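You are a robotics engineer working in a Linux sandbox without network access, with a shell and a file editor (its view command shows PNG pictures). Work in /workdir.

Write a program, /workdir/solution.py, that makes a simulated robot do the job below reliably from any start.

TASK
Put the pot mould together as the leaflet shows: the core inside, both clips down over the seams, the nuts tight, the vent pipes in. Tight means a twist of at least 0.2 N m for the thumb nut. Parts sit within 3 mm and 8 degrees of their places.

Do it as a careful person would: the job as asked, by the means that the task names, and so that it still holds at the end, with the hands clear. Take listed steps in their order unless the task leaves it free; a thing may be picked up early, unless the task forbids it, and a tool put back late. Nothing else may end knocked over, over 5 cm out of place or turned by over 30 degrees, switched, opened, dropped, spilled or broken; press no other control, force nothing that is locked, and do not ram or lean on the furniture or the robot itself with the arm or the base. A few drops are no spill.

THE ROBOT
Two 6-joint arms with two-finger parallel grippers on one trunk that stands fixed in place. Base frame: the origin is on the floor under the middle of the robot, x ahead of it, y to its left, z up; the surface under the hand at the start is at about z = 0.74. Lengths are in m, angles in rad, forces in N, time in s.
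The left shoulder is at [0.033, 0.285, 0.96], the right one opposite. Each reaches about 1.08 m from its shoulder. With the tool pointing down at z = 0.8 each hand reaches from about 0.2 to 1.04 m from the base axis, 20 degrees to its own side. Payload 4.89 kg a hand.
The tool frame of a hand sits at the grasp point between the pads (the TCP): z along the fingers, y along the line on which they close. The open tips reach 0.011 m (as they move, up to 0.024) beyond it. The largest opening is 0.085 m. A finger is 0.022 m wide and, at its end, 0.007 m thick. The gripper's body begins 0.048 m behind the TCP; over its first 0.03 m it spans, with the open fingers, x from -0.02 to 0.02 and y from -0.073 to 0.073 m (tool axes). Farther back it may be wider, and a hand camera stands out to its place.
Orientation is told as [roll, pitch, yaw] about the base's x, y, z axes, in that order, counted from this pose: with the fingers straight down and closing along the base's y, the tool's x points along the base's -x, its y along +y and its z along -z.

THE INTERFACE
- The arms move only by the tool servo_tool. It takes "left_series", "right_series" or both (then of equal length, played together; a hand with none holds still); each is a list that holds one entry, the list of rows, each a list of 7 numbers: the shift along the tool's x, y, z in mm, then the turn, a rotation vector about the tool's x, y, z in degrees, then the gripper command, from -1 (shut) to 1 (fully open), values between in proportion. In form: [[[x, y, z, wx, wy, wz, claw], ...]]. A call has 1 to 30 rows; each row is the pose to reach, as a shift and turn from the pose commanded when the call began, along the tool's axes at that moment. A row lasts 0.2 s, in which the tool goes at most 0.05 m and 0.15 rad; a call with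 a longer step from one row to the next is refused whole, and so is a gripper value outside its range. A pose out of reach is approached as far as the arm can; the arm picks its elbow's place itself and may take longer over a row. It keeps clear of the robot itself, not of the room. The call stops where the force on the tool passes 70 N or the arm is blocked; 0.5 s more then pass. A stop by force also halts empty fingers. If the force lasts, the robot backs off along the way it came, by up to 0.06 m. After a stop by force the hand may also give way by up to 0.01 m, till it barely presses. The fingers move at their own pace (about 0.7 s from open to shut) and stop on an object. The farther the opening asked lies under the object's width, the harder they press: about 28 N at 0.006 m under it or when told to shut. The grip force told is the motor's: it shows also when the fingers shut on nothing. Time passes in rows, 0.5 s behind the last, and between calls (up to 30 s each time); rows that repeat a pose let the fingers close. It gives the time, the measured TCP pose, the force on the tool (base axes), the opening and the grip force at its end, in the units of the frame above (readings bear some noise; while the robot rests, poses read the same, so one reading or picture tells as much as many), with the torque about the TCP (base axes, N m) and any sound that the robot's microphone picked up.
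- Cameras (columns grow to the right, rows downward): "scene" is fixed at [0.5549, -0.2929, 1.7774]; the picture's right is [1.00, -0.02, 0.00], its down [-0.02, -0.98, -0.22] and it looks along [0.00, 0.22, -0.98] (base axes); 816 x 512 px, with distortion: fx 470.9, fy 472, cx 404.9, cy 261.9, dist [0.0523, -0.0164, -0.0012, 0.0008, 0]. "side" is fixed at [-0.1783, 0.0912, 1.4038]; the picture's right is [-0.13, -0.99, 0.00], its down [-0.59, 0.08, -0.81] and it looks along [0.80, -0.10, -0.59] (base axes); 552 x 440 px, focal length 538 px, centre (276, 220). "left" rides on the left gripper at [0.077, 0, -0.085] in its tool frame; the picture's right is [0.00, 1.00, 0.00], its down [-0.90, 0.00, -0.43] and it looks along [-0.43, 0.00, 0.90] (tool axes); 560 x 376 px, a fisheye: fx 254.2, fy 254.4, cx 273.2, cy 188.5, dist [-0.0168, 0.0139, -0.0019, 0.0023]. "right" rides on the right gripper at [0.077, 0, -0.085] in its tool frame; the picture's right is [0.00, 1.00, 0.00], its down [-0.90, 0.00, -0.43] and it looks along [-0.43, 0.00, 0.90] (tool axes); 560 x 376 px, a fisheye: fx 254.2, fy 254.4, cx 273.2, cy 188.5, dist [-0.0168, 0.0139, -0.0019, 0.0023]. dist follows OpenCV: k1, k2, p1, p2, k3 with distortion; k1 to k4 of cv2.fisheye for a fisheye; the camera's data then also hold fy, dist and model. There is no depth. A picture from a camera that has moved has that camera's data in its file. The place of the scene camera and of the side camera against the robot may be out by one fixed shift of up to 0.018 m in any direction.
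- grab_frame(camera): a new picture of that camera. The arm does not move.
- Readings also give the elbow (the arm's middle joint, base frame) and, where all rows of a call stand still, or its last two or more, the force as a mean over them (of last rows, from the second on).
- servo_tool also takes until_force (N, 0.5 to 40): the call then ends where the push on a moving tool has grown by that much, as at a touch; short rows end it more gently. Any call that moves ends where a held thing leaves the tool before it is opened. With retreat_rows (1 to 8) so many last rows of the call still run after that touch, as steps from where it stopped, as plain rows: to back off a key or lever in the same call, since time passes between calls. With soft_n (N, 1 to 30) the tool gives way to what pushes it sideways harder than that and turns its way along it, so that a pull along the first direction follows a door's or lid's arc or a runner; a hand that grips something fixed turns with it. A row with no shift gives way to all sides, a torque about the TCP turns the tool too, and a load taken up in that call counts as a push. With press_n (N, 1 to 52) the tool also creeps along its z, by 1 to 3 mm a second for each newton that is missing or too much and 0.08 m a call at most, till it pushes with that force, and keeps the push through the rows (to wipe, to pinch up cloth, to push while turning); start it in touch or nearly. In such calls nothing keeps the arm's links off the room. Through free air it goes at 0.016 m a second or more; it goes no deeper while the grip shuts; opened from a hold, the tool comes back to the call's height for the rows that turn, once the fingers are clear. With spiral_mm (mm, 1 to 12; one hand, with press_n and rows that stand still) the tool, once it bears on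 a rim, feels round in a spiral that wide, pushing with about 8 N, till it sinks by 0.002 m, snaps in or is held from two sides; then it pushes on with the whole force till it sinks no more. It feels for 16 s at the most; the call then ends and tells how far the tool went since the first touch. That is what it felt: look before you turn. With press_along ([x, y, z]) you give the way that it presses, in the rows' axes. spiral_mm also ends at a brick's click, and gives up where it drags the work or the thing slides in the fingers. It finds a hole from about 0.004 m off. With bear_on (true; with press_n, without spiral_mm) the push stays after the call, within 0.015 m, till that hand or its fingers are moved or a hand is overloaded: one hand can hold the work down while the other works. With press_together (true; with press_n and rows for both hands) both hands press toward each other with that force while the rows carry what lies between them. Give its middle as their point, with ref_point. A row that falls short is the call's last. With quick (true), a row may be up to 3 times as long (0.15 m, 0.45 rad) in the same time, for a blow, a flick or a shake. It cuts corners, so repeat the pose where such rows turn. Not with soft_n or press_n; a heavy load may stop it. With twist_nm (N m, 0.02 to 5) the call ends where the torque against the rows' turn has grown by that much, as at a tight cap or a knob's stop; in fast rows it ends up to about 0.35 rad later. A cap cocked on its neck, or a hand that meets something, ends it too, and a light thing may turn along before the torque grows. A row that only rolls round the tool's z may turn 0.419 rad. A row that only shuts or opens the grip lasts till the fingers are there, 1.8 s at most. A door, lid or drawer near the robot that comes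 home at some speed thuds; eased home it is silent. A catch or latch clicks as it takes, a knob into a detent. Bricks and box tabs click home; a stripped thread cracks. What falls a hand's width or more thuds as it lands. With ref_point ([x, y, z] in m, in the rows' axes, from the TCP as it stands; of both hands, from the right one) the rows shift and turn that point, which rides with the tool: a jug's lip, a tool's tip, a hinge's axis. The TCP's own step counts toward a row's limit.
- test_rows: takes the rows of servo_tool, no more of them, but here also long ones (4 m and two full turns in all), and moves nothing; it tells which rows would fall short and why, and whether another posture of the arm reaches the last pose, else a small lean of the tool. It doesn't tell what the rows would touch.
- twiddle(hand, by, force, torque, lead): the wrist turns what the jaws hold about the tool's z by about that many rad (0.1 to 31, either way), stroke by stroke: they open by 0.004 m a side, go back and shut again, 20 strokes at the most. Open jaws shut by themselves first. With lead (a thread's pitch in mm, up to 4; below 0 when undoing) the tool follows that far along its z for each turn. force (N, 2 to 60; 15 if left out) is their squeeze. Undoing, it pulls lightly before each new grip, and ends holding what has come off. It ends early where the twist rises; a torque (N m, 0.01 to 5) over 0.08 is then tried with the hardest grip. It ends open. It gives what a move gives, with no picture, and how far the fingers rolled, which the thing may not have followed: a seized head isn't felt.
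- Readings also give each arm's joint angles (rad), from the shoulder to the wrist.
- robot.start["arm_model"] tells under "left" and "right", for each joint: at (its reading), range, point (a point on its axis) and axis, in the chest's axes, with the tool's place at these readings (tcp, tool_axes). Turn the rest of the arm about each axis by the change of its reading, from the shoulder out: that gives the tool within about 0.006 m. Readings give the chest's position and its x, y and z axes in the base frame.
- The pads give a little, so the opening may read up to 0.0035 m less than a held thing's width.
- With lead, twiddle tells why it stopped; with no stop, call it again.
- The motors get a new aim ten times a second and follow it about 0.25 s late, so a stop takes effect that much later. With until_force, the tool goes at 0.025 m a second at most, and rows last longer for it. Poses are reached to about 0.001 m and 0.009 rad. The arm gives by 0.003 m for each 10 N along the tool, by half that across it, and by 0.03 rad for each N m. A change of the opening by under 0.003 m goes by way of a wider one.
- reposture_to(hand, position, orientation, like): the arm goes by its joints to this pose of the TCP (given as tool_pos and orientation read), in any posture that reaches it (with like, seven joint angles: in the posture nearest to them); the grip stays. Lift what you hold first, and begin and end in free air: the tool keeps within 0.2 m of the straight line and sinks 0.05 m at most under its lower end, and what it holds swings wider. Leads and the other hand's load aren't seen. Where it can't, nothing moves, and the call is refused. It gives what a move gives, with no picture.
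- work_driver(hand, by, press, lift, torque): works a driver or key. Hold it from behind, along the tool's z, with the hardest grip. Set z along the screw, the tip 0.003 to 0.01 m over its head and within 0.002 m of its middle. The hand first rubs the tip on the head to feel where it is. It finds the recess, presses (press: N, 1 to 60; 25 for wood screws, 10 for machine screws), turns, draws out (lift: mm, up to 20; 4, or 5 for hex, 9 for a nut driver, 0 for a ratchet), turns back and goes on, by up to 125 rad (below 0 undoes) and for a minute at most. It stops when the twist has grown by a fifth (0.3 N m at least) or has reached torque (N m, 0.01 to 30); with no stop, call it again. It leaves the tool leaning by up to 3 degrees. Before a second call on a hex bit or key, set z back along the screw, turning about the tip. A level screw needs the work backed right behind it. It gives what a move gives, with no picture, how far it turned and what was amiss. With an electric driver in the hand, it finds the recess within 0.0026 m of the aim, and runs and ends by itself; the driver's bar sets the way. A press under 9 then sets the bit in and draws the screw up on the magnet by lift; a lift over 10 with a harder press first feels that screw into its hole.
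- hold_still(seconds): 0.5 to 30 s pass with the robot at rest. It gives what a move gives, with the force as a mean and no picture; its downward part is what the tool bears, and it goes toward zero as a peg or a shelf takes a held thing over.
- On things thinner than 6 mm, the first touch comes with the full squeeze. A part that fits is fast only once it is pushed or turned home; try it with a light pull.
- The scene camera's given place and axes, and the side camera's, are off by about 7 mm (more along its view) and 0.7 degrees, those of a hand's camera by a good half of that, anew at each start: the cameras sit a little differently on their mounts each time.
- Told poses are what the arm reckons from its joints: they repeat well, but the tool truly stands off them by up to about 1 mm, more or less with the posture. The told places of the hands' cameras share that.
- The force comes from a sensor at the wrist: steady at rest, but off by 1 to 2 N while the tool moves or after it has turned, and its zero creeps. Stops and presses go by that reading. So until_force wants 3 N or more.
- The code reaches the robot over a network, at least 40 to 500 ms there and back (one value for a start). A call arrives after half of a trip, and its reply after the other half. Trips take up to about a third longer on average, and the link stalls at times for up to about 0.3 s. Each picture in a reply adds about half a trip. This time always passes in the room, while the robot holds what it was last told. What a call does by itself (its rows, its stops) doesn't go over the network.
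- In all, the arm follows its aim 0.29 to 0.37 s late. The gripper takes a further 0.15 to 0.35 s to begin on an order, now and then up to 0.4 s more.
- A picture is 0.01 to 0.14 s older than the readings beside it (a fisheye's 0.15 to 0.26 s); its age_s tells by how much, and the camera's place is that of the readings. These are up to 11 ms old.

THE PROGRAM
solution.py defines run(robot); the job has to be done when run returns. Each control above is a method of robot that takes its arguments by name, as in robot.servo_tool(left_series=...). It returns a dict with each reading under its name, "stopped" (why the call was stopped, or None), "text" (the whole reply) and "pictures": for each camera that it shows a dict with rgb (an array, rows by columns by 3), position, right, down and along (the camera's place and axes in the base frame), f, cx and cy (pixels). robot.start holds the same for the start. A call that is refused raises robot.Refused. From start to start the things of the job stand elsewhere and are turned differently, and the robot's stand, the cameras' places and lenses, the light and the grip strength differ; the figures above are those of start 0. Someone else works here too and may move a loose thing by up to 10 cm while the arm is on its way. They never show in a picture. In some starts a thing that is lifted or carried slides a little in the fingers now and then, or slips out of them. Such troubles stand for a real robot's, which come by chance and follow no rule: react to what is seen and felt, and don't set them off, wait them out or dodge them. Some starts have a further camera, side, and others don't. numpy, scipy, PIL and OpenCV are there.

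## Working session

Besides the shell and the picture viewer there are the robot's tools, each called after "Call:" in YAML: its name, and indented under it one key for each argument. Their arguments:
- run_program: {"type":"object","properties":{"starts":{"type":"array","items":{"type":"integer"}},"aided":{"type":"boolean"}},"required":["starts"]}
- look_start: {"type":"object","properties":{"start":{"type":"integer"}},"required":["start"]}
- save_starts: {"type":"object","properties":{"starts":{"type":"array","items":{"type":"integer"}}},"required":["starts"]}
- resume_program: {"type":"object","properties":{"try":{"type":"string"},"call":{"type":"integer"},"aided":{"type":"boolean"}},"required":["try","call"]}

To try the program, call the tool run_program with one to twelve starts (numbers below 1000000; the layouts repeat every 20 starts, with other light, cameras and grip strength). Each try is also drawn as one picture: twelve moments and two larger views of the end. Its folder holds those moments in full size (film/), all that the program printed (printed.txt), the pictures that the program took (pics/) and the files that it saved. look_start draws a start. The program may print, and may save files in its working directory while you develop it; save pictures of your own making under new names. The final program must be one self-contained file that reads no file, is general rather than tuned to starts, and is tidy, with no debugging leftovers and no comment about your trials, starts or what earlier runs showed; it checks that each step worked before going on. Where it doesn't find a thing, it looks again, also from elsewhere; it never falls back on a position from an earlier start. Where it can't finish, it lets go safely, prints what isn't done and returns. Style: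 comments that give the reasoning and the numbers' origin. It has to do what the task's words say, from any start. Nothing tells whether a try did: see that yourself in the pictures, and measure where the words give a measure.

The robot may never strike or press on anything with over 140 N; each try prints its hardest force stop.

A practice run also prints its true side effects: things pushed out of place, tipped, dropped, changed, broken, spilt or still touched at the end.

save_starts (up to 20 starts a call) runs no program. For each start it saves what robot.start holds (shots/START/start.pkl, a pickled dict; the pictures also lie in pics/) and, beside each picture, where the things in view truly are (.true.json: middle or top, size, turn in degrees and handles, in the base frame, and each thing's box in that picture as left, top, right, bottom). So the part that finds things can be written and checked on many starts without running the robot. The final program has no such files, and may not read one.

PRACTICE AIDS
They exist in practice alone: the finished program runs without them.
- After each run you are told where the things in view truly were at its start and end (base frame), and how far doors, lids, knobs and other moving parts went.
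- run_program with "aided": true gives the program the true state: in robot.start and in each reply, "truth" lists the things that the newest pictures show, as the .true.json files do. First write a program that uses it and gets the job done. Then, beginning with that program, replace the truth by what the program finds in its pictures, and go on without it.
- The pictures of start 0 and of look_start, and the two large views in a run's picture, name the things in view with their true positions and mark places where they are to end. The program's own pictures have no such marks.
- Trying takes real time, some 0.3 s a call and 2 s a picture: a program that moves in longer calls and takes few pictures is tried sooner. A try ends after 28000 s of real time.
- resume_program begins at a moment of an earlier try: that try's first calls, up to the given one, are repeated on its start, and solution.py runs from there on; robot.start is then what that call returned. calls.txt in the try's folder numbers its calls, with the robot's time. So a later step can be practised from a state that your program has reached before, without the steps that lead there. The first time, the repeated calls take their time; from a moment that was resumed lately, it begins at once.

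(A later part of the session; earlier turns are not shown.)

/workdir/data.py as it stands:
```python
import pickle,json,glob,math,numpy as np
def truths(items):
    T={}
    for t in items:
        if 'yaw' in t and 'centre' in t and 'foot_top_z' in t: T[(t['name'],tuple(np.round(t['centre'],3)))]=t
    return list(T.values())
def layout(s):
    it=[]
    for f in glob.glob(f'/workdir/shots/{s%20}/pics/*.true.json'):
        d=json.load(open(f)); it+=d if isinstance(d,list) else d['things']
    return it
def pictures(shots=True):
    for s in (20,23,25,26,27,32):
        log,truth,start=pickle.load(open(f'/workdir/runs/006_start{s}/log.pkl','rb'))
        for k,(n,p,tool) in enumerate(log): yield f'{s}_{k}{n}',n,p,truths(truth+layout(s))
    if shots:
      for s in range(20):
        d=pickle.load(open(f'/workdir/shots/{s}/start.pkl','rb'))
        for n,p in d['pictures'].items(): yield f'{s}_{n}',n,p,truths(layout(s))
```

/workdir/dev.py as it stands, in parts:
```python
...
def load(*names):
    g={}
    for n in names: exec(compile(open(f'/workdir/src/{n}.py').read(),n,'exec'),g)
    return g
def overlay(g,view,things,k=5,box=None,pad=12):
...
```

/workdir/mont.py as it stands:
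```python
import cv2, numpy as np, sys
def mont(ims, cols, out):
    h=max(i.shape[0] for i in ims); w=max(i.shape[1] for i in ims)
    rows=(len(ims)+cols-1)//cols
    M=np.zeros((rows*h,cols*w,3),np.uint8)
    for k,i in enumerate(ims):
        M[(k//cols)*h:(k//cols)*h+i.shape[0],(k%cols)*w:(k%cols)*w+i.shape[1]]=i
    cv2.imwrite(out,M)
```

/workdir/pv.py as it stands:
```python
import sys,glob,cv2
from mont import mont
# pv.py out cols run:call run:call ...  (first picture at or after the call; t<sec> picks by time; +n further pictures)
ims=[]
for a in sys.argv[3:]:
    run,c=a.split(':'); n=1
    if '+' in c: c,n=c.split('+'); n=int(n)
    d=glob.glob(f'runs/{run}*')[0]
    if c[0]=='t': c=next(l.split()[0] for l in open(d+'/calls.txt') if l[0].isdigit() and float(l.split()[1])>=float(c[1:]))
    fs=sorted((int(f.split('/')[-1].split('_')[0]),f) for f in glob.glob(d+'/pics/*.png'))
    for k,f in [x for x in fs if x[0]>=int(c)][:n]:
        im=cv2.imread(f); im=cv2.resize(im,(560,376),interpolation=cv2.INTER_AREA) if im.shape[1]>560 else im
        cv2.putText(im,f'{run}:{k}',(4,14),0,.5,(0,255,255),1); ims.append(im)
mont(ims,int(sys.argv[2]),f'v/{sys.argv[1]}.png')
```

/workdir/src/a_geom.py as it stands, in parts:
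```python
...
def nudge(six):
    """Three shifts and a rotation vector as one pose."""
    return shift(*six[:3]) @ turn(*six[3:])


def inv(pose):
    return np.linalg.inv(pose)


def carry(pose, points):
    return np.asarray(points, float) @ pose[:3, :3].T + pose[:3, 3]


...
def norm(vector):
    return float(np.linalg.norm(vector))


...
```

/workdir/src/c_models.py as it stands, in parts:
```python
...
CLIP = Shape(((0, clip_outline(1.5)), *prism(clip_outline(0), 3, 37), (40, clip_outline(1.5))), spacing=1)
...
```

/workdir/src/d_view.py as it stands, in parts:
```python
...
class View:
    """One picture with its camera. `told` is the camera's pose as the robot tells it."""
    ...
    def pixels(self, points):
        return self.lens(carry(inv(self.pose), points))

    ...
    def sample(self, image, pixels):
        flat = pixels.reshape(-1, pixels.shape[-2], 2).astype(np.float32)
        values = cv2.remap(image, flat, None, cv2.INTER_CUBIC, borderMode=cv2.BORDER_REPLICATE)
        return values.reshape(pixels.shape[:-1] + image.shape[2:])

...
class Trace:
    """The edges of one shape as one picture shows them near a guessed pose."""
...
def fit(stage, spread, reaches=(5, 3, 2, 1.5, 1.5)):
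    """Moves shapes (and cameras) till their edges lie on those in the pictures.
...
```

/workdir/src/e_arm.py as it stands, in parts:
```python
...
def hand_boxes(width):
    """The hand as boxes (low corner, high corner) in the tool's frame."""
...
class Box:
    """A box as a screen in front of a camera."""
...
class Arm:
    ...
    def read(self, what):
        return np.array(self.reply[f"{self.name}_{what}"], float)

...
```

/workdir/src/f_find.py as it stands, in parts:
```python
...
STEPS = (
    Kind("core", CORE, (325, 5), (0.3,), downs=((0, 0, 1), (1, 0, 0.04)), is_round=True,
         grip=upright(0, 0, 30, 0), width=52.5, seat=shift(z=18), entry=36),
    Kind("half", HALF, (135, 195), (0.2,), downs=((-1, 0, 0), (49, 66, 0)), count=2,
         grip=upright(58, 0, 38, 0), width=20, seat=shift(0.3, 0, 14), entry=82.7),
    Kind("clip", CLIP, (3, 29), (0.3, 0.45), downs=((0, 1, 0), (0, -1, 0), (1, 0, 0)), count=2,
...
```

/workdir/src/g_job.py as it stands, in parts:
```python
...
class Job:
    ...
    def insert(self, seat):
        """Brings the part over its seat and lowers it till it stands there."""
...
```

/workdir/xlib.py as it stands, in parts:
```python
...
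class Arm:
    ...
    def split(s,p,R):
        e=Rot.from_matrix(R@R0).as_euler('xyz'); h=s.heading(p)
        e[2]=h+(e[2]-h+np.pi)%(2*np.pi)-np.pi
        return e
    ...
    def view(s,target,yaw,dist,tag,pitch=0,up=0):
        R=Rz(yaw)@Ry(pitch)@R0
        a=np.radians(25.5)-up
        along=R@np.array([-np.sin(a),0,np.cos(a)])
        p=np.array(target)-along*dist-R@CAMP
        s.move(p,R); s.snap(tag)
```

```bash
cd /workdir && cat runs/008_start48/dev.txt | cut -c1-200 | grep -v "base \[" | head -150
```

```text
cal right [ 0.9 -1.4  1.1] [-6.7  3.6 -2.1] 0.78
cal left [-1.5  3.5 -0.8] [-2.5  3.6  2.1] 0.82
== core t 66
   pair [369.7 154.  758.4] 0.5 0.94 0.94
   examine [370.4 153.6 759. ] [(11.4, 0.78, 1.0, -0.0), (8.1, 0.65, -1.0, -3.1), (5.7, 0.4, -0.0, 3.1), (5.3, 0.4, -0.0, 1.6)] 0.97
   plan [0.2, 0.2, 3.3, 3.3]
   examine [370.6 153.5 759. ] [(13.0, 0.86, 1.0, -0.0), (6.9, 0.5, -1.0, 3.1), (3.5, 0.26, -0.0, -0.8), (3.2, 0.23, -0.0, -0.0)] 1.0
   plan [0.2, 0.2, 3.3, 3.3]
   held [ 0.2 -0.9 30. ] 0.74 w 52.5 bias [ 0.  -0.3  0. ]
   in hand [-0.2  0.8] -0.0 foot [-0.3  0.   0.8] 0.86 1.0
   in hand [-0.1  0.7] 0.1 foot [-0.   0.   0.7] 0.86 1.0
   down [0.2 0.3 0.1]
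   press [0.2 0.3 0.1]
   after [-0.2 -0.4  0.1  0. ] 0.81 1.0
== half t 106
   pair [407.5 271.5 768.5] 0.1 0.82 0.79
   examine [406.8 270.9 765. ] [(22.3, 0.94, 1.0, 0.8)] 0.95
   plan [0.5, 1.4, 5.8, 36.7]
   examine [407.1 271.2 765. ] [(20.8, 0.97, 1.0, 0.8)] 0.87
   plan [0.5, 1.4, 5.8, 36.7]
   held [57.5 -0.9 38.2] 0.86 w 19.9 bias [ 0.  -0.1  0. ]
   in hand [ 0.  -0.1] -0.1 foot [-0.1  0.   0.1] 0.93 0.88
   down [ 0.5 -0.2 -0.2]
   press [ 0.5 -0.3 -0.3]
   after [ 0.5 -0.  -0.7 -0. ] 0.95 0.7
== half t 141
   pair [586.5 169.8 775.6] 0.0 0.7 0.7
   pair [472.6 -25.  783.6] 0.1 0.63 0.68
   examine [590.4 171.1 765. ] [(20.9, 0.94, 1.0, -0.1)] 0.92
   plan [1.9, 8.0, 8.0, 31.8]
   examine [590.9 171.6 765. ] [(20.3, 0.95, 1.0, -0.1)] 0.97
   plan [1.9, 8.0, 8.1, 31.8]
   held [58.2 -0.9 38.3] 0.89 w 19.9 bias [-0.   0.1  0. ]
   in hand [ 0.  -0.1] -0.0 foot [-0.  0. -0.] 0.95 0.96
   down [-0.3 -0.3 69. ]
   spiral [-0.7  1.7 -0.1] stopped in row 3 (left hand): it sank and bears again, or is held from two sides; the commanded pose is now the measured one
   press [-0.7  1.7 -0.1]
   after [ 0.4  0.1 -0.2 -0. ] 0.95 0.8
== clip t 182
   pair [392.7  90.1 756. ] 0.6 0.81 0.8
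   pair [337.2 202.9   4. ] 0.6 0.56 0.54
   examine [392.5  89.8 760. ] [(14.2, 0.71, 1.0, -1.6), (11.2, 0.6, 1.0, 1.5), (8.6, 0.45, 1.0, -2.9)] 0.86
   plan [10.6, 12.4, 13.6, 15.4]
   examine [392.4  89.9 760. ] [(14.6, 0.82, 1.0, -1.4), (9.2, 0.55, 1.0, 1.8), (6.4, 0.39, 1.0, -3.0)] 0.99
   plan [10.7, 12.3, 13.7, 15.3]
   held [-0.3 -1.  32.3] 0.73 w 21.6 bias [ 0.4 -2.7  0. ]
   in hand [-1.7  4. ] -1.5 foot [-2.6  0.   4. ] 0.89 1.0
   down [-0.1  0.  45.9]
   spiral [ 0.9  2.2 -4.3] stopped in row 3 (left hand): it sank and bears again, or is held from two sides; the commanded pose is now the measured one
   press [ 1.   2.1 -4.4]
   in hand [-0.3  0.1] 0.0 foot [-0.3  0.   0.1] 0.88 1.0
   down [ 0.1 -0.1 46. ]
   spiral [-0.6  2.3 -4.1] stopped in row 3 (left hand): it sank and bears again, or is held from two sides; the commanded pose is now the measured one
   press [-0.5  2.2 -4.2]
   in hand [-0.2 -0. ] 0.0 foot [-0.2  0.  -0. ] 0.88 1.0
   down [ 0.4 -0.1 45.9]
   spiral [ 1.4  2.  -4.1] stopped in row 3 (left hand): it sank and bears again, or is held from two sides; the commanded pose is now the measured one
   press [ 1.7  2.  -4.2]
   in hand [-0.3  0.1] 0.0 foot [-0.3  0.   0.1] 0.86 1.0
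   down [-0.4 -0.1 45.8]
   spiral [ 0.2  2.4 -4. ] stopped in row 3 (left hand): it sank and bears again, or is held from two sides; the commanded pose is now the measured one
   press [ 0.3  2.4 -4.1]
Trying again: the clip does not go into its place.
== clip t 282
   pair [390.1  90.4 757.5] 0.1 0.81 0.79
   examine [390.1  89.9 760. ] [(15.6, 0.81, 1.0, -1.4), (12.5, 0.67, 1.0, 1.7), (10.7, 0.55, 1.0, -0.2), (9.0, 0.51, 1.0, 2.9)] 0.79
   plan [10.7, 12.3, 13.7, 15.3]
   examine [389.7  90.6 760. ] [(13.7, 0.76, 1.0, -1.4), (9.8, 0.53, 1.0, 1.7), (7.7, 0.43, 1.0, 3.0), (7.2, 0.37, 1.0, -0.2)] 1.0
   plan [10.7, 12.3, 13.7, 15.3]
   held [-1.  -0.9 32.3] 0.7 w 21.6 bias [-1.2  1.3  0. ]
   in hand [-0.1  0.1] 0.1 foot [-0.1  0.   0.1] 0.85 1.0
   down [-0.2 -0.2 -0.1]
   press [-0.1 -0.2 -0.2]
   after [-0.6 -0.7 -0.6 -0. ] 0.7 0.75
== clip t 316
   pair [ 655.  -131.5  751.6] 0.6 0.76 0.68
   examine [ 652.8 -131.8  760. ] [(16.2, 0.8, 1.0, -1.0), (12.2, 0.65, 1.0, 2.1), (9.5, 0.49, 1.0, -2.3)] 0.72
   plan [11.4, 12.7, 18.2, 19.5]
   examine [ 652.7 -131.2  760. ] [(15.4, 0.86, 1.0, -0.9), (9.8, 0.62, 1.0, 2.3), (7.0, 0.37, 1.0, -2.1)] 1.0
   plan [11.5, 12.7, 18.2, 19.4]
   held [-0.6 -0.8 31.3] 0.87 w 21.6 bias [ 0.3 -2.4  0. ]
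   in hand [-2.3  4.3] -0.9 foot [-2.8  0.   4.3] 0.76 1.0
   down [ 0.2  0.  -3.3]
   press [ 0.3  0.1 -4.4]
   in hand [-0.6  0.2] 0.3 foot [-0.4  0.   0.2] 0.76 1.0
   down [-0.5  0.3 -3. ]
   press [-0.1  0.4 -4.3]
   in hand [-0.5  0.1] 0.4 foot [-0.3  0.   0.2] 0.76 1.0
   down [-0.2 -0.2 -2.7]
   press [-0.1 -0.1 -4.2]
   in hand [-0.5  0.2] 0.1 foot [-0.4  0.   0.2] 0.77 1.0
   down [-0.3 -0.3 -2.7]
   press [ 0.1 -0.2 -4.1]
Trying again: the clip does not go into its place.
== clip t 396
   pair [ 649.2 -132.9  761.1] 1.1 0.73 0.75
   examine [ 651.2 -134.   760. ] [(12.5, 0.64, 1.0, -0.8), (10.8, 0.59, 1.0, 2.4), (8.9, 0.49, 0.0, -0.7), (7.3, 0.46, 0.0, 2.4)] 0.8
   plan [11.5, 12.5, 18.3, 19.4]
   examine [ 650.3 -133.3  760. ] [(15.5, 0.87, 1.0, -0.9), (9.2, 0.58, 1.0, 2.2), (8.1, 0.44, 0.0, -0.6), (3.9, 0.28, 0.0, 2.4)] 0.99
   plan [11.4, 12.6, 18.2, 19.4]
   held [-0.5 -0.6 31.7] 0.86 w 21.6 bias [ 0.3 -2.2  0. ]
   in hand [-2.3  4.2] -1.4 foot [-3.1  0.   4.2] 0.79 1.0
   down [-0.3 -0.3 -2.3]
   press [-0.1 -0.4 -3.9]
   in hand [ 0.  -0.1] -0.3 foot [-0.1  0.  -0.1] 0.83 1.0
   down [ 0.   0.1 -2.4]
   press [ 0.1  0.2 -4. ]
   in hand [ 0.  -0.2] -0.1 foot [ 0.   0.  -0.2] 0.78 1.0
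   down [-0.  -0.1 -2.9]
   press [ 0.3  0.  -4.1]
   in hand [-0.  0.] -0.3 foot [-0.2  0.  -0. ] 0.85 1.0
   down [-0.1 -0.3 -2.9]
   press [ 0.2 -0.1 -4.1]
Trying again: the clip does not go into its place.
== clip t 469
   pair [ 649.8 -134.6  749.3] 1.0 0.67 0.75
   examine [ 647.8 -134.6  760. ] [(12.3, 0.63, 1.0, -0.8), (11.6, 0.64, 1.0, 2.4), (8.6, 0.47, 0.0, -0.7), (6.8, 0.43, 0.0, 2.4)] 0.81
   plan [11.4, 12.4, 18.3, 19.3]
   examine [ 647.1 -134.3  760. ] [(15.3, 0.85, 1.0, -0.9), (9.3, 0.58, 1.0, 2.2), (7.8, 0.43, 0.0, -0.6), (4.2, 0.3, 0.0, 2.3)] 0.98
   plan [11.3, 12.5, 18.2, 19.4]
   held [-0.5 -0.5 32.2] 0.87 w 21.6 bias [-1.8  1.7  0. ]
   in hand [-0.2  2.8] -0.5 foot [-0.5  0.   2.8] 0.82 0.99
   down [-0.  -0.5  0.2]
   press [ 0.1 -0.4  0.1]
   after [-0.1  1.4 -0.4  0. ] 0.7 0.8
== plate t 502
   pair [ 359.6 -203.5  767.7] 1.8 0.74 0.85
   examine [ 362.7 -202.8  755. ] [(21.5, 0.81, 1.0, -0.2), (21.3, 0.8, 1.0, 3.0), (9.8, 0.46, -1.0, -0.2), (9.3, 0.43, -1.0, 3.0)] 0.92
   plan [0.2, 1.8, 4.2, 5.9]
   examine [ 363.4 -201.5  755. ] [(20.7, 0.8, 1.0, 3.0), (20.6, 0.8, 1.0, -0.2), (4.4, 0.22, -1.0, -0.2), (4.3, 0.22, -1.0, 3.0)] 0.98
   plan [0.2, 1.8, 4.2, 5.9]
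   held [ 0.8 -0.6 33.8] 0.77 w 35.9 bias [ 0.1 -0.2  0. ]
   in hand [-0.1  0.1] 0.0 foot [-0.1  0.   0.1] 0.76 0.97
   down [ 0.7 -0.3 18.5]
   spiral [0.2 0.4 0.2] stopped in row 3 (right hand): it sank and bears again, or is held from two sides; the commanded pose is now the measured one
   press [0.2 0.4 0.1]
   after [-0.1  0.1  0.4 -0. ] 0.8 0.97
== nut t 548
   pair [ 479.4 -251.9  756.8] 1.3 0.88 0.92
   examine [ 483.  -250.3  747.5] [(11.5, 0.87, 1.0, -0.0), (10.8, 0.77, 0.6, -1.2), (10.0, 0.61, -1.0, 3.1), (9.9, 0.71, 0.6, 2.5)] 0.97
   plan [0.1, 0.1, 6.6, 6.6]
   examine [ 484.1 -249.1  747.5] [(11.6, 0.87, 1.0, 0.0), (8.4, 0.52, -1.0, 3.1), (6.2, 0.42, 0.0, 0.8), (6.1, 0.47, 0.6, 2.5)] 1.0
   plan [0.1, 0.1, 6.6, 6.6]
   held [ 0.2 -0.6 26.7] 0.87 w 26.5 bias [ 0.2 -0.7  0. ]
   in hand [-0.9  1.4] -0.9 foot [-1.3  0.   1.4] 0.93 0.98
   down [ 0.7 -0.2 -1.3]
   after [-0.4 -0.5  0.   0. ] 0.88 0.88
== nut t 583
   pair [ 463.4 -361.8  756.5] 0.4 0.95 0.95
   examine [ 462.9 -365.1  747.5] [(12.2, 0.9, 1.0, 0.0), (9.8, 0.71, 0.6, 0.3), (9.6, 0.7, 0.6, 2.3), (9.4, 0.72, 0.6, 1.5)] 0.99
```

```bash
cd /workdir && cat > lg.py <<'EOF'
import pickle,numpy as np,cv2,math,glob
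import dev
from mont import mont
G=dev.load('a_geom','b_shape','c_models','d_view','e_arm','f_find')
globals().update({k:v for k,v in G.items() if not k.startswith('__')})
KIND={k.name:k for k in STEPS}
def log(run):
    out=[]
    with open(glob.glob(f'/workdir/runs/{run}*')[0]+'/log.pkl','rb') as f:
        while True:
            try: out.append(pickle.load(f))
            except EOFError: return out
def view_of(e,width=None):
    f,c,d=e['lens']; C=e['cam']
    v=View(dict(rgb=e['rgb'],position=C[:3,3]/1000,right=C[:3,0],down=C[:3,1],along=C[:3,2],f=f[0],fy=f[1],cx=c[0],cy=c[1],dist=d,model='fisheye'))
    v.tool=e['tool']
    w=width if width is not None else KIND[e['name']].width
    v.screens=[(Box(low-(1,0,1),high+(1,0,1)),v.tool) for low,high in hand_boxes(w)[3:]]
    return v
EOF
cat > /tmp/a.py <<'EOF'
import sys; sys.path.insert(0,'/workdir')
from lg import *
ims=[]
for run in ('008_start48','008_start40'):
  L=[e for e in log(run) if e['name']=='clip' and e['stage'] in('shut','hover')]
  idx=[i for i,e in enumerate(L) if e['stage']=='shut'][:2]
  for i in idx:
    for e in L[i:i+2]:
        v=view_of(e); ims.append(dev.overlay(G,v,[(CLIP,v.tool@L[i]['pose'])],box=380,pad=20))
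mont(ims,4,'/workdir/v/a.png')
EOF
python3 /tmp/a.py
```

```text
(no output)
```

View /workdir/v/a.png

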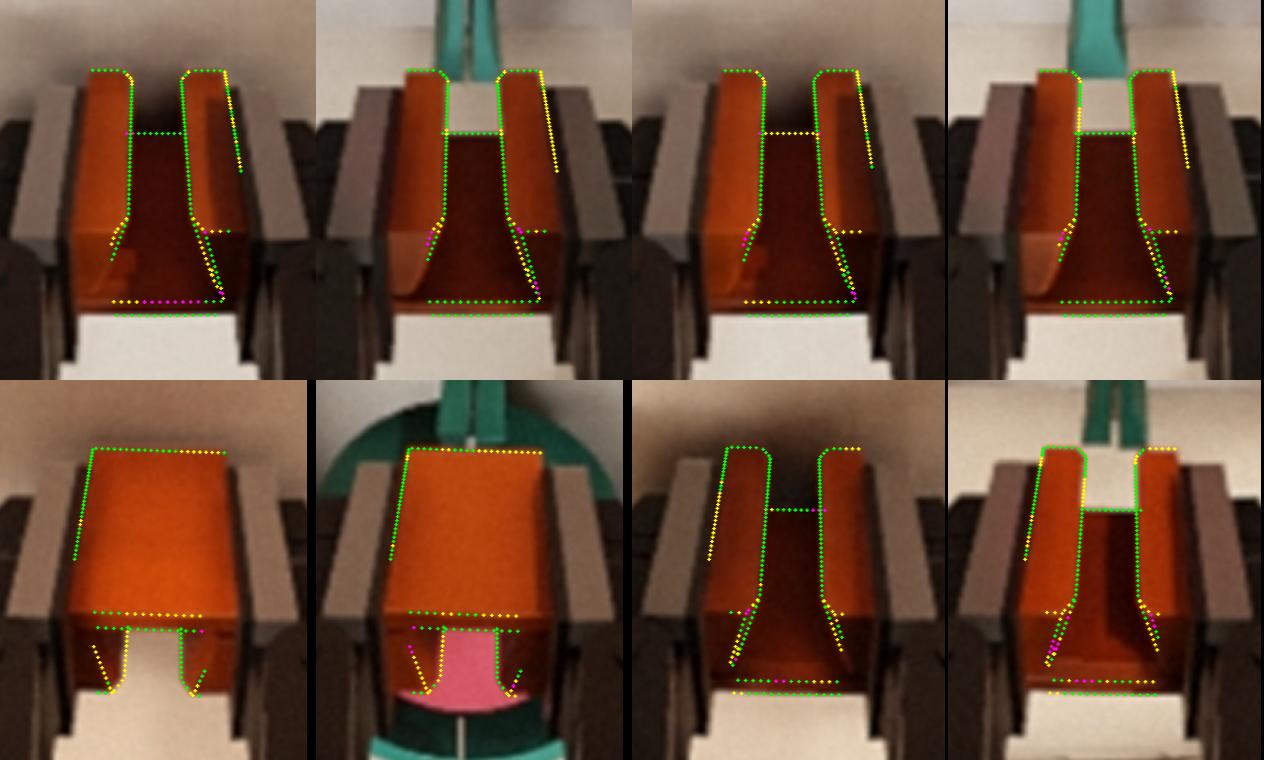

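```bash
cd /workdir && cat > /tmp/a.py <<'EOF'
import sys; sys.path.insert(0,'/workdir')
from lg import *
np.set_printoptions(precision=1,suppress=True,linewidth=200)
NAME={'core':'mould core','half':'mould half','clip':'seam clip','plate':'pouring plate','nut':'thumb nut','pipe':'vent pipe'}
first=True
for run in sorted(glob.glob('/workdir/runs/00[78]*')):
  run=run.split('/')[-1]
  try: L=log(run)
  except Exception as ex: print(run,ex); continue
  for e in L:
    if e['stage']=='after' or not e['truth']: continue
    tr=e['truth'] if isinstance(e['truth'],list) else e['truth']
    c=[t for t in tr if t['name']==NAME[e['name']]]
    if first: print(c[0]); first=False
    if not c: continue
    P=[carry(inv(e['tool']),np.array(t['centre'])*1000) for t in c]
    k=int(np.argmin([norm(p) for p in P]))
    if e['stage']=='shut': p0=P[k]; t0=c[k]; continue
    d=P[k]-p0
    if norm(d)>0.7 or abs(c[k].get('tilt',0))>1: print(run,e['name'],d,{a:b for a,b in c[k].items() if a not in('name','centre','box','size')})
EOF
python3 /tmp/a.py
```

```text
{'name': 'mould core', 'centre': [0.432, -0.073, 0.759], 'size': [0.054, 0.054, 0.038], 'yaw': -157.0, 'tilt': 0, 'foot_top_z': [0.74, 0.778]}
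008_start40 core [-0.6 -0.6 -0.4] {'yaw': -155.0, 'tilt': 0, 'foot_top_z': [0.838, 0.876]}
008_start40 half [ 0.2 -0.3 -0.6] {'yaw': -58.0, 'tilt': 5, 'foot_top_z': [0.835, 0.895]}
008_start40 half [-0.3  0.2 -0.6] {'yaw': -58.0, 'tilt': 4, 'foot_top_z': [0.834, 0.894]}
008_start40 clip [-0.1 -0.4  0.6] {'yaw': 123.0, 'tilt': 0, 'foot_top_z': [0.817, 0.858]}
008_start40 plate [-0.1  1.  -0.1] {'yaw': 122.0, 'tilt': 0, 'foot_top_z': [0.838, 0.868]}
008_start40 nut [-0.8  0.4  0.6] {'yaw': -57.0, 'tilt': 1, 'foot_top_z': [0.848, 0.864]}
008_start40 nut [-0.4  1.   0.7] {'yaw': -117.0, 'tilt': 1, 'foot_top_z': [0.849, 0.864]}
008_start40 pipe [ 1.6 -0.2  0.2] {'yaw': 167.0, 'tilt': 0, 'foot_top_z': [0.849, 0.902]}
008_start40 pipe [ 1.4 -1.   0.5] {'yaw': 167.0, 'tilt': 0, 'foot_top_z': [0.822, 0.875]}
008_start40 pipe [ 0.5 -0.  -0.7] {'yaw': 167.0, 'tilt': 0, 'foot_top_z': [0.822, 0.875]}
008_start42 core [-0.5 -0.7  0.1] {'yaw': 44.0, 'tilt': 0, 'foot_top_z': [0.786, 0.824]}
008_start42 half [-0.5 -1.5  3.1] {'yaw': 89.0, 'tilt': 4, 'foot_top_z': [0.832, 0.888]}
008_start42 clip [-1.6 -0.3 -0.5] {'yaw': 89.0, 'tilt': 0, 'foot_top_z': [0.82, 0.86]}
008_start42 clip [-0.8  0.9  0. ] {'yaw': -91.0, 'tilt': 0, 'foot_top_z': [0.819, 0.859]}
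008_start42 nut [-0.7  0.8  0.2] {'yaw': -95.0, 'tilt': 1, 'foot_top_z': [0.849, 0.864]}
008_start42 nut [0.7 0.7 5.3] {'yaw': 171.0, 'tilt': 2, 'foot_top_z': [0.843, 0.859]}
008_start42 pipe [ 0.8 -0.9  0.3] {'yaw': 90.0, 'tilt': 0, 'foot_top_z': [0.849, 0.902]}
008_start42 pipe [0.9 0.1 0.3] {'yaw': 89.0, 'tilt': 0, 'foot_top_z': [0.849, 0.902]}
008_start42 pipe [ 0.4 -0.1  0.7] {'yaw': 89.0, 'tilt': 0, 'foot_top_z': [0.823, 0.876]}
008_start45 core [-0.4  0.1  6.6] {'yaw': -48.0, 'tilt': 1, 'foot_top_z': [0.83, 0.869]}
008_start45 core [-0.2  0.1  6.9] {'yaw': -48.0, 'tilt': 0, 'foot_top_z': [0.786, 0.824]}
008_start45 half [-3.1 -1.   2.9] {'yaw': -92.0, 'tilt': 4, 'foot_top_z': [0.832, 0.886]}
008_start45 half [-0.6 -0.4  1.5] {'yaw': 88.0, 'tilt': 3, 'foot_top_z': [0.834, 0.887]}
008_start45 clip [ 1.4  1.8 -0.2] {'yaw': -92.0, 'tilt': 0, 'foot_top_z': [0.82, 0.86]}
008_start45 plate [-2.1 -2.7  0.3] {'yaw': -91.0, 'tilt': 0, 'foot_top_z': [0.838, 0.868]}
008_start45 nut [-0.6  0.1 -0.6] {'yaw': -66.0, 'tilt': 0, 'foot_top_z': [0.848, 0.863]}
008_start45 pipe [ 0.2 -0.8  1. ] {'yaw': 75.0, 'tilt': 0, 'foot_top_z': [0.822, 0.875]}
008_start45 pipe [0.  1.1 0.5] {'yaw': 74.0, 'tilt': 0, 'foot_top_z': [0.849, 0.902]}
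008_start45 pipe [0.2 0.8 0.3] {'yaw': 74.0, 'tilt': 0, 'foot_top_z': [0.822, 0.875]}
008_start48 core [-0.8 -0.8  0.6] {'yaw': 47.0, 'tilt': 0, 'foot_top_z': [0.838, 0.876]}
008_start48 core [ 0.  -0.7  0.2] {'yaw': 47.0, 'tilt': 0, 'foot_top_z': [0.786, 0.824]}
008_start48 half [0.7 0.1 0.1] {'yaw': 4.0, 'tilt': 0, 'foot_top_z': [0.838, 0.888]}
008_start48 half [ 0.2 -2.2 -0.2] {'yaw': -175.0, 'tilt': 0, 'foot_top_z': [0.838, 0.888]}
008_start48 clip [-0.  -0.6 -0.6] {'yaw': 5.0, 'tilt': 1, 'foot_top_z': [0.819, 0.86]}
008_start48 clip [-0.9 -1.8 -0.3] {'yaw': 4.0, 'tilt': 0, 'foot_top_z': [0.82, 0.86]}
008_start48 clip [1.4 1.  0.3] {'yaw': -175.0, 'tilt': 1, 'foot_top_z': [0.819, 0.859]}
008_start48 clip [0.8 1.7 0.1] {'yaw': -174.0, 'tilt': 1, 'foot_top_z': [0.82, 0.86]}
008_start48 clip [ 0.7  0.8 -0.4] {'yaw': -174.0, 'tilt': 1, 'foot_top_z': [0.819, 0.86]}
008_start48 clip [1.4 2.  0.4] {'yaw': -174.0, 'tilt': 1, 'foot_top_z': [0.819, 0.86]}
008_start48 clip [1.4 1.  0.2] {'yaw': -175.0, 'tilt': 0, 'foot_top_z': [0.819, 0.859]}
008_start48 clip [0.8 0.9 0.8] {'yaw': -175.0, 'tilt': 1, 'foot_top_z': [0.819, 0.86]}
008_start48 clip [1.2 0.7 0.5] {'yaw': -175.0, 'tilt': 1, 'foot_top_z': [0.819, 0.859]}
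008_start48 clip [0.5 1.2 0.5] {'yaw': -175.0, 'tilt': 1, 'foot_top_z': [0.82, 0.86]}
008_start48 clip [0.8 1.1 2.9] {'yaw': -174.0, 'tilt': 0, 'foot_top_z': [0.816, 0.856]}
008_start48 plate [-0.7 -0.4  0.4] {'yaw': 5.0, 'tilt': 0, 'foot_top_z': [0.837, 0.867]}
008_start48 nut [-0.8 -0.1  0.4] {'yaw': 136.0, 'tilt': 1, 'foot_top_z': [0.848, 0.864]}
008_start48 pipe [ 0.7  0.7 -0.1] {'yaw': 20.0, 'tilt': 0, 'foot_top_z': [0.849, 0.902]}
008_start48 pipe [ 1.3  0.7 -0.4] {'yaw': 20.0, 'tilt': 0, 'foot_top_z': [0.822, 0.875]}
```

```bash
cd /workdir && cat > /tmp/a.py <<'EOF'
import sys; sys.path.insert(0,'/workdir')
from lg import *
np.set_printoptions(precision=1,suppress=True,linewidth=200)
NAME={'core':'mould core','half':'mould half','clip':'seam clip','plate':'pouring plate','nut':'thumb nut','pipe':'vent pipe'}
def slide(view,shape,held):
    camera=view.pose
    def stage(x): return [(view,camera,[(shape,view.tool@nudge((0,0,x[0],0,x[1],0))@held)])]
    x,match,_=fit(stage,(4,0.04),(8,6,4,3,2,1.5,1.5))
    return x,match
for run in sorted(glob.glob('/workdir/runs/00[78]*')):
  run=run.split('/')[-1]
  try: L=log(run)
  except Exception as ex: continue
  for e in L:
    if e['stage']=='after': continue
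    v=view_of(e); sh=KIND[e['name']].shape
    if e['stage']=='shut':
        held=e['pose']; b,m=slide(v,sh,held); print(); print(run[-2:],e['name'],'bias',b*(1,57.3),end=' ')
    c=[t for t in e['truth'] or [] if t['name']==NAME[e['name']]]
    P=[carry(inv(e['tool']),np.array(t['centre'])*1000) for t in c]
    k=int(np.argmin([norm(p) for p in P]))
    if e['stage']=='shut': p0=P[k]; continue
    x,m=slide(v,sh,held); x=x-b
    print('|',x*(1,57.3),round(m,2),'T',round((P[k]-p0)[2],1),c[k]['tilt'],end=' ')
EOF
python3 /tmp/a.py
```

```text
40 core bias [-0.4  0.8] 
42 core bias [-0.4  0.8] 
45 core bias [-0.4  1. ] 
48 core bias [-0.4  0.8] 
40 core bias [-0.4  0.9] | [0.  0.1] 0.9 T -0.4 0 | [0.  0.2] 0.88 T -0.0 0 
40 half bias [ 0.2 -0.1] | [-0.1  0.5] 0.86 T 0.0 0 
40 half bias [-0.1  0.1] | [-0.  -0.2] 0.86 T -0.2 0 | [ 0.  -0.3] 0.74 T -0.6 5 | [-0.  -0.1] 0.71 T -0.6 4 
40 clip bias [0.  0.4] | [0.1 0.2] 0.84 T 0.6 0 
40 clip bias [ 0.1 -0.4] | [-0.1  0.1] 0.76 T 0.3 0 
40 plate bias [-1.1  0.3] | [ 0. -0.] 0.62 T -0.1 0 
40 nut bias [-0.7  2. ] | [0.  0.1] 0.92 T 0.6 1 
40 nut bias [-0.4  1.2] | [-0.2  0.6] 0.88 T 0.7 1 
40 pipe bias [-0.  -0.1] | [ 0.1 -0.2] 0.8 T 0.2 0 | [-0.4 -0.1] 0.64 T 0.5 0 
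40 pipe bias [ 0.2 -0.2] | [0. 0.] 0.59 T -0.1 0 | [-0.   0.4] 0.53 T -0.7 0 
42 core bias [-0.3  0.8] | [ 0.  -0.1] 0.82 T 0.2 0 | [ 0.1 -0. ] 0.79 T 0.1 0 
42 half bias [-0.   0.1] | [-0.   0.2] 0.96 T 0.2 0 
42 half bias [0.1 0.3] | [ 2.1 -2. ] 0.37 T 3.1 4 
42 clip bias [0.  0.1] | [0.2 0.5] 0.8 T -0.5 0 
42 clip bias [0.  0.1] | [0.  0.2] 0.83 T 0.0 0 
42 plate bias [-0.5  0.3] | [ 0.1 -0.1] 0.75 T 0.1 0 
42 nut bias [-0.7  2. ] | [ 0.1 -0.6] 0.87 T 0.2 1 
42 nut bias [-0.5  1.6] | [5.2 0.3] 0.91 T 5.3 2 
42 pipe bias [ 0.3 -0.4] | [ 0.  -0.2] 0.64 T 0.3 0 | [-1.8  1.2] 0.64 T 0.2 0 
42 pipe bias [ 0.5 -0.6] | [-0.2  0.1] 0.71 T 0.3 0 | [-0.1  0.3] 0.63 T 0.7 0 
45 core bias [-0.3  0.7] | [6.6 0.8] 0.83 T 6.6 1 | [6.5 0.9] 0.88 T 6.9 0 
45 half bias [ 0.1 -0.2] | [-0.5  5.3] 0.79 T 2.9 4 
45 half bias [0.  0.2] | [-0.2  2. ] 0.89 T 1.5 3 
45 clip bias [0.  0.8] | [0.  0.2] 0.82 T -0.4 0 
45 clip bias [-0.   0.4] | [-0.   0.1] 0.85 T -0.2 0 
45 plate bias [-0.3  0.2] | [ 0.1 -0.1] 0.73 T 0.3 0 
45 nut bias [-0.8  2.2] | [ 0.4 -1.1] 0.75 T 0.4 0 
45 nut bias [-0.3  1. ] | [-0.   0.2] 0.91 T -0.6 0 
45 pipe bias [ 0.2 -0.4] | [-0.1  0.2] 0.72 T 0.3 0 | [-0.5  2.1] 0.46 T 1.0 0 
45 pipe bias [ 0.1 -0.1] | [-0.3  0.1] 0.67 T 0.5 0 | [-0.2 -0.1] 0.62 T 0.3 0 
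48 core bias [-0.3  0.8] | [ 0.6 -0.1] 0.86 T 0.6 0 | [0.5 0. ] 0.85 T 0.2 0 
48 half bias [-0.1  0.2] | [ 0.  -0.1] 0.91 T 0.1 0 
48 half bias [0.  0.1] | [-0. -0.] 0.96 T -0.2 0 
48 clip bias [ 0.1 -0.2] | [-2.4  2.6] 0.65 T 0.2 0 | [-2.5  2.5] 0.65 T 0.0 1 | [-2.5  2.5] 0.64 T -0.6 1 | [-2.5  2.4] 0.65 T 0.3 1 
48 clip bias [ 0.1 -0.2] | [-2.4  2.8] 0.63 T -0.3 0 
48 clip bias [-2.1  2.2] | [ 1.5 -1.8] 0.69 T 0.3 1 | [ 1.5 -1.8] 0.73 T 0.1 1 | [ 1.5 -1.7] 0.72 T -0.4 1 | [ 1.5 -1.8] 0.68 T 0.4 1 
48 clip bias [-1.9  2.2] | [ 1.5 -2.2] 0.7 T 0.2 0 | [ 1.5 -2.2] 0.68 T 0.8 1 | [ 1.5 -2.1] 0.67 T 0.5 1 | [ 1.5 -2.2] 0.69 T 0.5 1 
48 clip bias [-2.  2.] | [ 4.6 -2.6] 0.68 T 2.9 0 
48 plate bias [-0.1  0.1] | [ 0.1 -0. ] 0.76 T 0.4 0 
48 nut bias [-0.5  1.4] | [ 0.2 -0.7] 0.94 T 0.4 1 
48 nut bias [-0.6  1.7] | [ 0.  -0.2] 0.91 T 0.5 0 
48 pipe bias [ 0.3 -0.5] | [ 0.1 -0.2] 0.63 T -0.1 0 | [-0.2  0.1] 0.65 T -0.4 0 
```

```bash
cd /workdir && cat > /tmp/a.py <<'EOF'
import sys,time; sys.path.insert(0,'/workdir')
from lg import *
np.set_printoptions(precision=1,suppress=True,linewidth=200)
NAME={'core':'mould core','half':'mould half','clip':'seam clip','plate':'pouring plate','nut':'thumb nut','pipe':'vent pipe'}
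class Hold:
    def __init__(self,view,shape,pose):
        trace=Trace(view,shape,pose,(),2)
        clear=trace.weight>0.3
        self.first=self.pose=inv(view.tool)@pose
        self.points=carry(self.first,trace.points[clear]); self.normal=trace.normal[clear]
        self.offset=(trace.target-view.pixels(carry(pose,trace.points)))[clear]
    def follow(self,view):
        def clearness(slides):
            at=np.array([view.pixels(carry(view.tool@s,self.points)) for s in slides])+self.offset
            tones=np.array([view.sample(view.smooth,at+s*self.normal) for s in (-2,-1,-0.5,0.5,1,2)])
            before,on,after=np.linalg.norm(tones[1::2]-tones[::2],axis=-1)
            return (np.maximum(on-np.maximum(before,after),0)/(on+6)).mean(1)
        zs,ps=np.arange(-1,14,0.25),np.arange(-0.16,0.161,0.005)
        slides=[nudge((0,0,z,0,p,0)) for z in zs for p in ps]
        sc=clearness(slides).reshape(len(zs),-1)
        i,j=np.unravel_index(sc.argmax(),sc.shape)
        far=(abs(zs-zs[i])[:,None]>1.2)|(abs(ps-ps[j])[None]>0.025)
        return np.array([zs[i],ps[j]*57.3]),sc.max(),sc[far].max(),sc[3:6,31:34].max()
for run in sorted(glob.glob('/workdir/runs/008*')):
  run=run.split('/')[-1]
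  L=log(run)
  for e in L:
    if e['stage']=='after': continue
    v=view_of(e); sh=KIND[e['name']].shape
    if e['stage']=='shut':
        H=Hold(v,sh,v.tool@e['pose']); t=time.time(); r=H.follow(v); print(); print(run[-2:],e['name'],len(H.points),'%.2f'%r[1],end=' ')
    c=[t for t in e['truth'] or [] if t['name']==NAME[e['name']]]
    P=[carry(inv(e['tool']),np.array(t['centre'])*1000) for t in c]
    k=int(np.argmin([norm(p) for p in P]))
    if e['stage']=='shut': p0=P[k]; continue
    x,a,b,z=H.follow(v)
    print('|',x,'%.2f %.2f %.2f'%(a,b,z),'T',round((P[k]-p0)[2],1),c[k]['tilt'],end=' ')
print(time.time()-t)
EOF
python3 /tmp/a.py
```

```text
40 core 208 0.43 | [0. 0.] 0.41 0.29 0.41 T -0.4 0 | [0.  0.3] 0.38 0.28 0.38 T -0.0 0 
40 half 105 0.37 | [0.  0.3] 0.33 0.24 0.33 T 0.0 0 
40 half 424 0.45 | [ 0.  -0.3] 0.39 0.18 0.39 T -0.2 0 | [ 0.  -0.3] 0.26 0.14 0.26 T -0.6 5 | [ 0.  -0.3] 0.26 0.12 0.26 T -0.6 4 
40 clip 122 0.39 | [0.  0.3] 0.34 0.27 0.34 T 0.6 0 
40 clip 172 0.41 | [ 0.  -0.3] 0.31 0.29 0.31 T 0.3 0 
40 plate 417 0.36 | [0. 0.] 0.27 0.17 0.27 T -0.1 0 
40 nut 140 0.38 | [ 0.2 -0.6] 0.28 0.27 0.28 T 0.6 1 
40 nut 128 0.36 | [-0.2  0.9] 0.31 0.29 0.30 T 0.7 1 
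40 pipe 82 0.38 | [0. 0.] 0.30 0.24 0.30 T 0.2 0 | [-0.8  0.3] 0.30 0.26 0.29 T 0.5 0 
40 pipe 84 0.40 | [0. 0.] 0.34 0.28 0.34 T -0.1 0 | [0.  0.3] 0.32 0.25 0.32 T -0.7 0 
42 core 204 0.58 | [0. 0.] 0.47 0.32 0.47 T 0.2 0 | [0. 0.] 0.47 0.34 0.47 T 0.1 0 
42 half 110 0.51 | [0. 0.] 0.41 0.28 0.41 T 0.2 0 
42 half 410 0.64 | [ 3.8 -2.3] 0.18 0.16 0.06 T 3.1 4 
42 clip 122 0.52 | [0.2 0.3] 0.46 0.38 0.46 T -0.5 0 
42 clip 206 0.47 | [ 0.  -0.3] 0.38 0.33 0.38 T 0.0 0 
42 plate 477 0.46 | [0. 0.] 0.38 0.22 0.38 T 0.1 0 
42 nut 127 0.44 | [ 0.2 -0.9] 0.42 0.41 0.41 T 0.2 1 
42 nut 133 0.42 | [5.2 0. ] 0.30 0.29 0.03 T 5.3 2 
42 pipe 104 0.34 | [0. 0.] 0.25 0.23 0.25 T 0.3 0 | [-0.5  0.3] 0.26 0.24 0.25 T 0.2 0 
42 pipe 97 0.37 | [-0.2  0.6] 0.31 0.25 0.31 T 0.3 0 | [-0.2  0.3] 0.30 0.23 0.30 T 0.7 0 
45 core 202 0.51 | [6.8 0.9] 0.39 0.33 0.05 T 6.6 1 | [6.8 0.9] 0.41 0.34 0.05 T 6.9 0 
45 half 104 0.40 | [-0.8  4.9] 0.21 0.16 0.09 T 2.9 4 
45 half 103 0.38 | [-0.5  2.9] 0.29 0.25 0.23 T 1.5 3 
45 clip 118 0.45 | [0.  0.3] 0.41 0.31 0.41 T -0.4 0 
45 clip 196 0.47 | [0. 0.] 0.35 0.31 0.35 T -0.2 0 
45 plate 421 0.34 | [0. 0.] 0.25 0.16 0.25 T 0.3 0 
45 nut 118 0.31 | [-0.2  0.6] 0.29 0.28 0.29 T 0.4 0 
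45 nut 137 0.46 | [0. 0.] 0.45 0.42 0.45 T -0.6 0 
45 pipe 82 0.44 | [0.  0.3] 0.46 0.35 0.46 T 0.3 0 | [0. 0.] 0.36 0.31 0.36 T 1.0 0 
45 pipe 77 0.43 | [-0.2  0.3] 0.30 0.26 0.30 T 0.5 0 | [0. 0.] 0.29 0.25 0.29 T 0.3 0 
48 core 185 0.48 | [ 0.8 -0.3] 0.39 0.31 0.28 T 0.6 0 | [0.5 0. ] 0.37 0.29 0.29 T 0.2 0 
48 half 433 0.53 | [0. 0.] 0.47 0.21 0.47 T 0.1 0 
48 half 462 0.50 | [0. 0.] 0.42 0.18 0.42 T -0.2 0 
48 clip 167 0.42 | [ 0.  -0.3] 0.36 0.32 0.36 T 0.2 0 | [ 0.  -0.3] 0.36 0.31 0.36 T 0.0 1 | [ 0.  -0.3] 0.34 0.30 0.34 T -0.6 1 | [ 0.  -0.3] 0.34 0.29 0.34 T 0.3 1 
48 clip 168 0.43 | [0. 0.] 0.35 0.31 0.35 T -0.3 0 
48 clip 199 0.46 | [ 0.  -0.3] 0.30 0.25 0.30 T 0.3 1 | [ 0.  -0.3] 0.27 0.23 0.27 T 0.1 1 | [ 0.  -0.3] 0.25 0.23 0.25 T -0.4 1 | [ 0.  -0.6] 0.26 0.23 0.25 T 0.4 1 
48 clip 193 0.46 | [ 0.  -0.3] 0.31 0.26 0.31 T 0.2 0 | [ 0.  -0.3] 0.29 0.25 0.29 T 0.8 1 | [0. 0.] 0.28 0.25 0.28 T 0.5 1 | [ 0.  -0.3] 0.29 0.26 0.29 T 0.5 1 
48 clip 198 0.45 | [ 2.8 -0.9] 0.28 0.24 0.19 T 2.9 0 
48 plate 475 0.47 | [0. 0.] 0.36 0.25 0.36 T 0.4 0 
48 nut 144 0.45 | [0.  0.3] 0.37 0.36 0.37 T 0.4 1 
48 nut 140 0.48 | [ 0.2 -0.9] 0.32 0.32 0.32 T 0.5 0 
48 pipe 92 0.43 | [ 0.2 -0.3] 0.29 0.25 0.29 T -0.1 0 | [-0.2  0.3] 0.24 0.22 0.24 T -0.4 0 1.439978837966919
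```

```bash
cd /workdir && python3 - <<'EOF'
s=open('/tmp/a.py').read()
s=s[:s.index("for run in sorted")]
s=s.replace("def follow(self,view):","def follow(self,view,x=0):").replace("nudge((0,0,z,0,p,0))","nudge((x,0,z,0,p,0))").replace("np.arange(-1,14,0.25)","np.arange(-4,8,0.25)")
s+='''
for run,name,nth in (('008_start42','half',1),('008_start45','half',0),('008_start45','half',1),('008_start45','core',0)):
    L=[e for e in log(run) if e['name']==name and e['stage']!='after']
    i=[k for k,e in enumerate(L) if e['stage']=='shut'][nth]
    v=view_of(L[i]); H=Hold(v,KIND[name].shape,v.tool@L[i]['pose'])
    v=view_of(L[i+1])
    print(run,name,[(x,*np.round(H.follow(v,x)[0],1),round(float(H.follow(v,x)[1]),2)) for x in np.arange(-3,3.1,.5)])
'''
open('/tmp/b.py','w').write(s.replace("np.set_printoptions(","np.set_printoptions(legacy='1.25',"))
EOF
python3 /tmp/b.py
```

```text
008_start42 half [(-3.0, 3.8, 3.4, 0.11), (-2.5, 3.5, 2.3, 0.12), (-2.0, 3.2, 1.4, 0.13), (-1.5, 6.8, -0.6, 0.13), (-1.0, 5.8, -0.9, 0.15), (-0.5, 4.8, -1.7, 0.16), (0.0, 3.8, -2.3, 0.18), (0.5, 2.8, -3.2, 0.23), (1.0, 2.0, -3.4, 0.3), (1.5, 1.0, -4.3, 0.52), (2.0, 0.2, -4.9, 0.37), (2.5, -0.8, -5.7, 0.25), (3.0, -1.8, -6.3, 0.2)]
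008_start45 half [(-3.0, 2.0, 3.7, 0.23), (-2.5, 1.8, 4.3, 0.26), (-2.0, 1.2, 4.6, 0.29), (-1.5, 0.8, 4.6, 0.3), (-1.0, 0.2, 4.6, 0.27), (-0.5, -0.2, 4.9, 0.23), (0.0, -0.8, 4.9, 0.21), (0.5, -1.0, 5.4, 0.21), (1.0, -1.5, 5.4, 0.2), (1.5, -2.0, 5.7, 0.18), (2.0, -2.5, 6.0, 0.19), (2.5, -3.0, 6.0, 0.18), (3.0, -3.2, 6.6, 0.19)]
008_start45 half [(-3.0, 0.8, 6.9, 0.23), (-2.5, 0.5, 6.3, 0.25), (-2.0, 1.5, 2.9, 0.26), (-1.5, 1.0, 2.9, 0.32), (-1.0, 0.5, 2.9, 0.35), (-0.5, 0.0, 2.6, 0.33), (0.0, -0.5, 2.9, 0.29), (0.5, 0.0, 0.3, 0.24), (1.0, -0.2, -0.3, 0.22), (1.5, -0.5, -0.9, 0.21), (2.0, -0.5, -2.3, 0.2), (2.5, -0.8, -2.6, 0.19), (3.0, -1.0, -3.2, 0.18)]
008_start45 core [(-3.0, 7.8, 6.6, 0.2), (-2.5, 7.5, 6.3, 0.23), (-2.0, 7.2, 5.4, 0.27), (-1.5, 7.2, 4.0, 0.32), (-1.0, 7.0, 3.2, 0.34), (-0.5, 7.2, 0.9, 0.38), (0.0, 6.8, 0.9, 0.39), (0.5, 6.5, -0.3, 0.32), (1.0, 6.5, -2.0, 0.28), (1.5, 6.5, -3.4, 0.26), (2.0, 6.0, -4.0, 0.26), (2.5, 6.0, -5.2, 0.21), (3.0, 5.8, -6.0, 0.19)]
```

```bash
cd /workdir && tail -32 runs/008_start48/dev.txt | cut -c1-220; tail -42 runs/008_start48/calls.txt | cut -c1-260 | head -30; ls runs/008_start48/pics | tail -30 | tr '\n' ' '
```

```text
   pair [293.5 -33.2 967.4] 2.1 0.46 0.55
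Trying again: the right hand did not arrive: it fell short.
== pipe t 800
   pair [487.4 -36.8 771.7] 1.2 0.55 0.53
   pair [430.5  -7.5 840.2] 1.2 0.55 0.62
   pair [490.9 -32.9 764.2] 5.6 0.52 0.56
   pair [489.7 -39.8 780.4] 0.8 0.57 0.51
   pair [ 556.8 -208.7  794.5] 2.9 0.56 0.56
   pair [ 552.9 -206.2  797.8] 5.0 0.46 0.56
   pair [434.6  -4.  829.9] 6.2 0.89 0.81
   pair [388.6 -68.8 829.3] 7.8 0.47 0.51
Trying again: the right hand did not arrive: it fell short.
== pipe t 835
   pair [430.3  -6.6 838.5] 1.1 0.52 0.6
   pair [488.3 -36.6 772.4] 4.6 0.57 0.53
   pair [ 566.3 -214.9  779.2] 0.5 0.46 0.64
   pair [ 570.1 -217.4  772.7] 1.3 0.46 0.47
   pair [ 563.2 -212.9  781.9] 2.2 0.67 0.64
   pair [ 567.2 -215.5  775.1] 0.4 0.67 0.47
Trying again: the right hand did not arrive: it fell short.
== pipe t 866
   pair [490.3 -33.3 764. ] 5.1 0.48 0.56
   pair [488.9 -36.5 771.9] 4.0 0.58 0.49
   pair [432.4  -3.4 828.8] 0.8 0.8 0.83
Trying again: the right hand did not arrive: it fell short.
== pipe t 904
   pair [431.2 -15.3 857.7] 0.8 0.53 0.64
   pair [489.6 -38.3 778.3] 1.6 0.57 0.51
   pair [ 562.2 -212.2  783.1] 2.1 0.6 0.65
   pair [433.8  -3.2 834.2] 0.9 0.89 0.85
Trying again: the right hand did not arrive: it fell short.
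Stopped: a pipe could not be fitted. Not done: pipe.
471 884.5 s servo_tool
472 884.6 s grab_frame
473 886.2 s servo_tool
474 886.3 s grab_frame
475 888.0 s servo_tool
476 888.1 s grab_frame
477 889.6 s servo_tool
478 889.7 s grab_frame
479 892.6 s servo_tool
480 892.7 s grab_frame
481 894.3 s servo_tool
482 894.4 s grab_frame
483 896.8 s servo_tool
484 896.9 s grab_frame
485 898.5 s servo_tool
486 898.8 s grab_frame
487 901.2 s servo_tool
488 902.1 s servo_tool
489 903.9 s servo_tool
490 909.2 s servo_tool
491 910.3 s servo_tool
492 910.4 s grab_frame
493 915.9 s servo_tool
494 916.0 s grab_frame
495 917.5 s servo_tool
496 917.6 s grab_frame
497 919.3 s servo_tool
498 919.4 s grab_frame
499 921.0 s servo_tool
500 921.1 s grab_frame
521_right.json 521_right.png 523_right.json 523_right.png 525_right.json 525_right.png 527_right.json 527_right.png 529_right.json 529_right.png 531_right.json 531_right.png 537_scene.json 537_scene.png 539_right.json 539_right.png 541_right.json 541_right.png 543_right.json 543_right.png 545_right.json 545_right.png 547_right.json 547_right.png 549_right.json 549_right.png 551_right.json 551_right.png 553_right.json 553_right.png 
```

```bash
cd /workdir && tail -8 runs/008_start48/calls.txt; python3 - <<'EOF'
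import json,glob
for f in sorted(glob.glob('/workdir/runs/008_start48/pics/5[2-5]*_right.json')):
    d=json.load(open(f)); print(f[-14:],[round(x,3) for x in d['position']])
EOF
python3 pv.py a 3 008_start48:539+6; python3 -c "
import data
print([(t['name'],t['centre']) for t in data.truths(data.layout(48))])"
```

```text
505 928.4 s servo_tool
506 928.5 s grab_frame
507 930.0 s servo_tool
508 930.1 s grab_frame
509 932.8 s servo_tool
510 933.7 s servo_tool
511 935.5 s servo_tool
512 940.8 s servo_tool
521_right.json [0.451, -0.182, 1.125]
523_right.json [0.45, -0.262, 1.125]
525_right.json [0.307, -0.074, 1.125]
527_right.json [0.307, 0.006, 1.124]
529_right.json [0.183, 0.006, 1.125]
531_right.json [0.183, -0.073, 1.124]
539_right.json [0.44, -0.128, 1.123]
541_right.json [0.441, -0.208, 1.124]
543_right.json [0.45, -0.182, 1.125]
545_right.json [0.45, -0.262, 1.125]
547_right.json [0.306, -0.074, 1.124]
549_right.json [0.306, 0.006, 1.124]
551_right.json [0.182, 0.006, 1.124]
553_right.json [0.182, -0.073, 1.125]
[('mould base', [0.434, -0.032, 0.781]), ('mould core', [0.37, 0.155, 0.759]), ('mould half', [0.407, 0.272, 0.765]), ('seam clip', [0.393, 0.091, 0.76]), ('mould half', [0.591, 0.173, 0.765]), ('seam clip', [0.653, -0.131, 0.76]), ('pouring plate', [0.364, -0.201, 0.755]), ('vent pipe', [0.554, -0.159, 0.778]), ('vent pipe', [0.564, -0.214, 0.778]), ('thumb nut', [0.462, -0.363, 0.747]), ('thumb nut', [0.484, -0.248, 0.747]), ('leaflet', [0.802, -0.179, 0.873]), ('pipe rack', [0.559, -0.187, 0.75])]
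```

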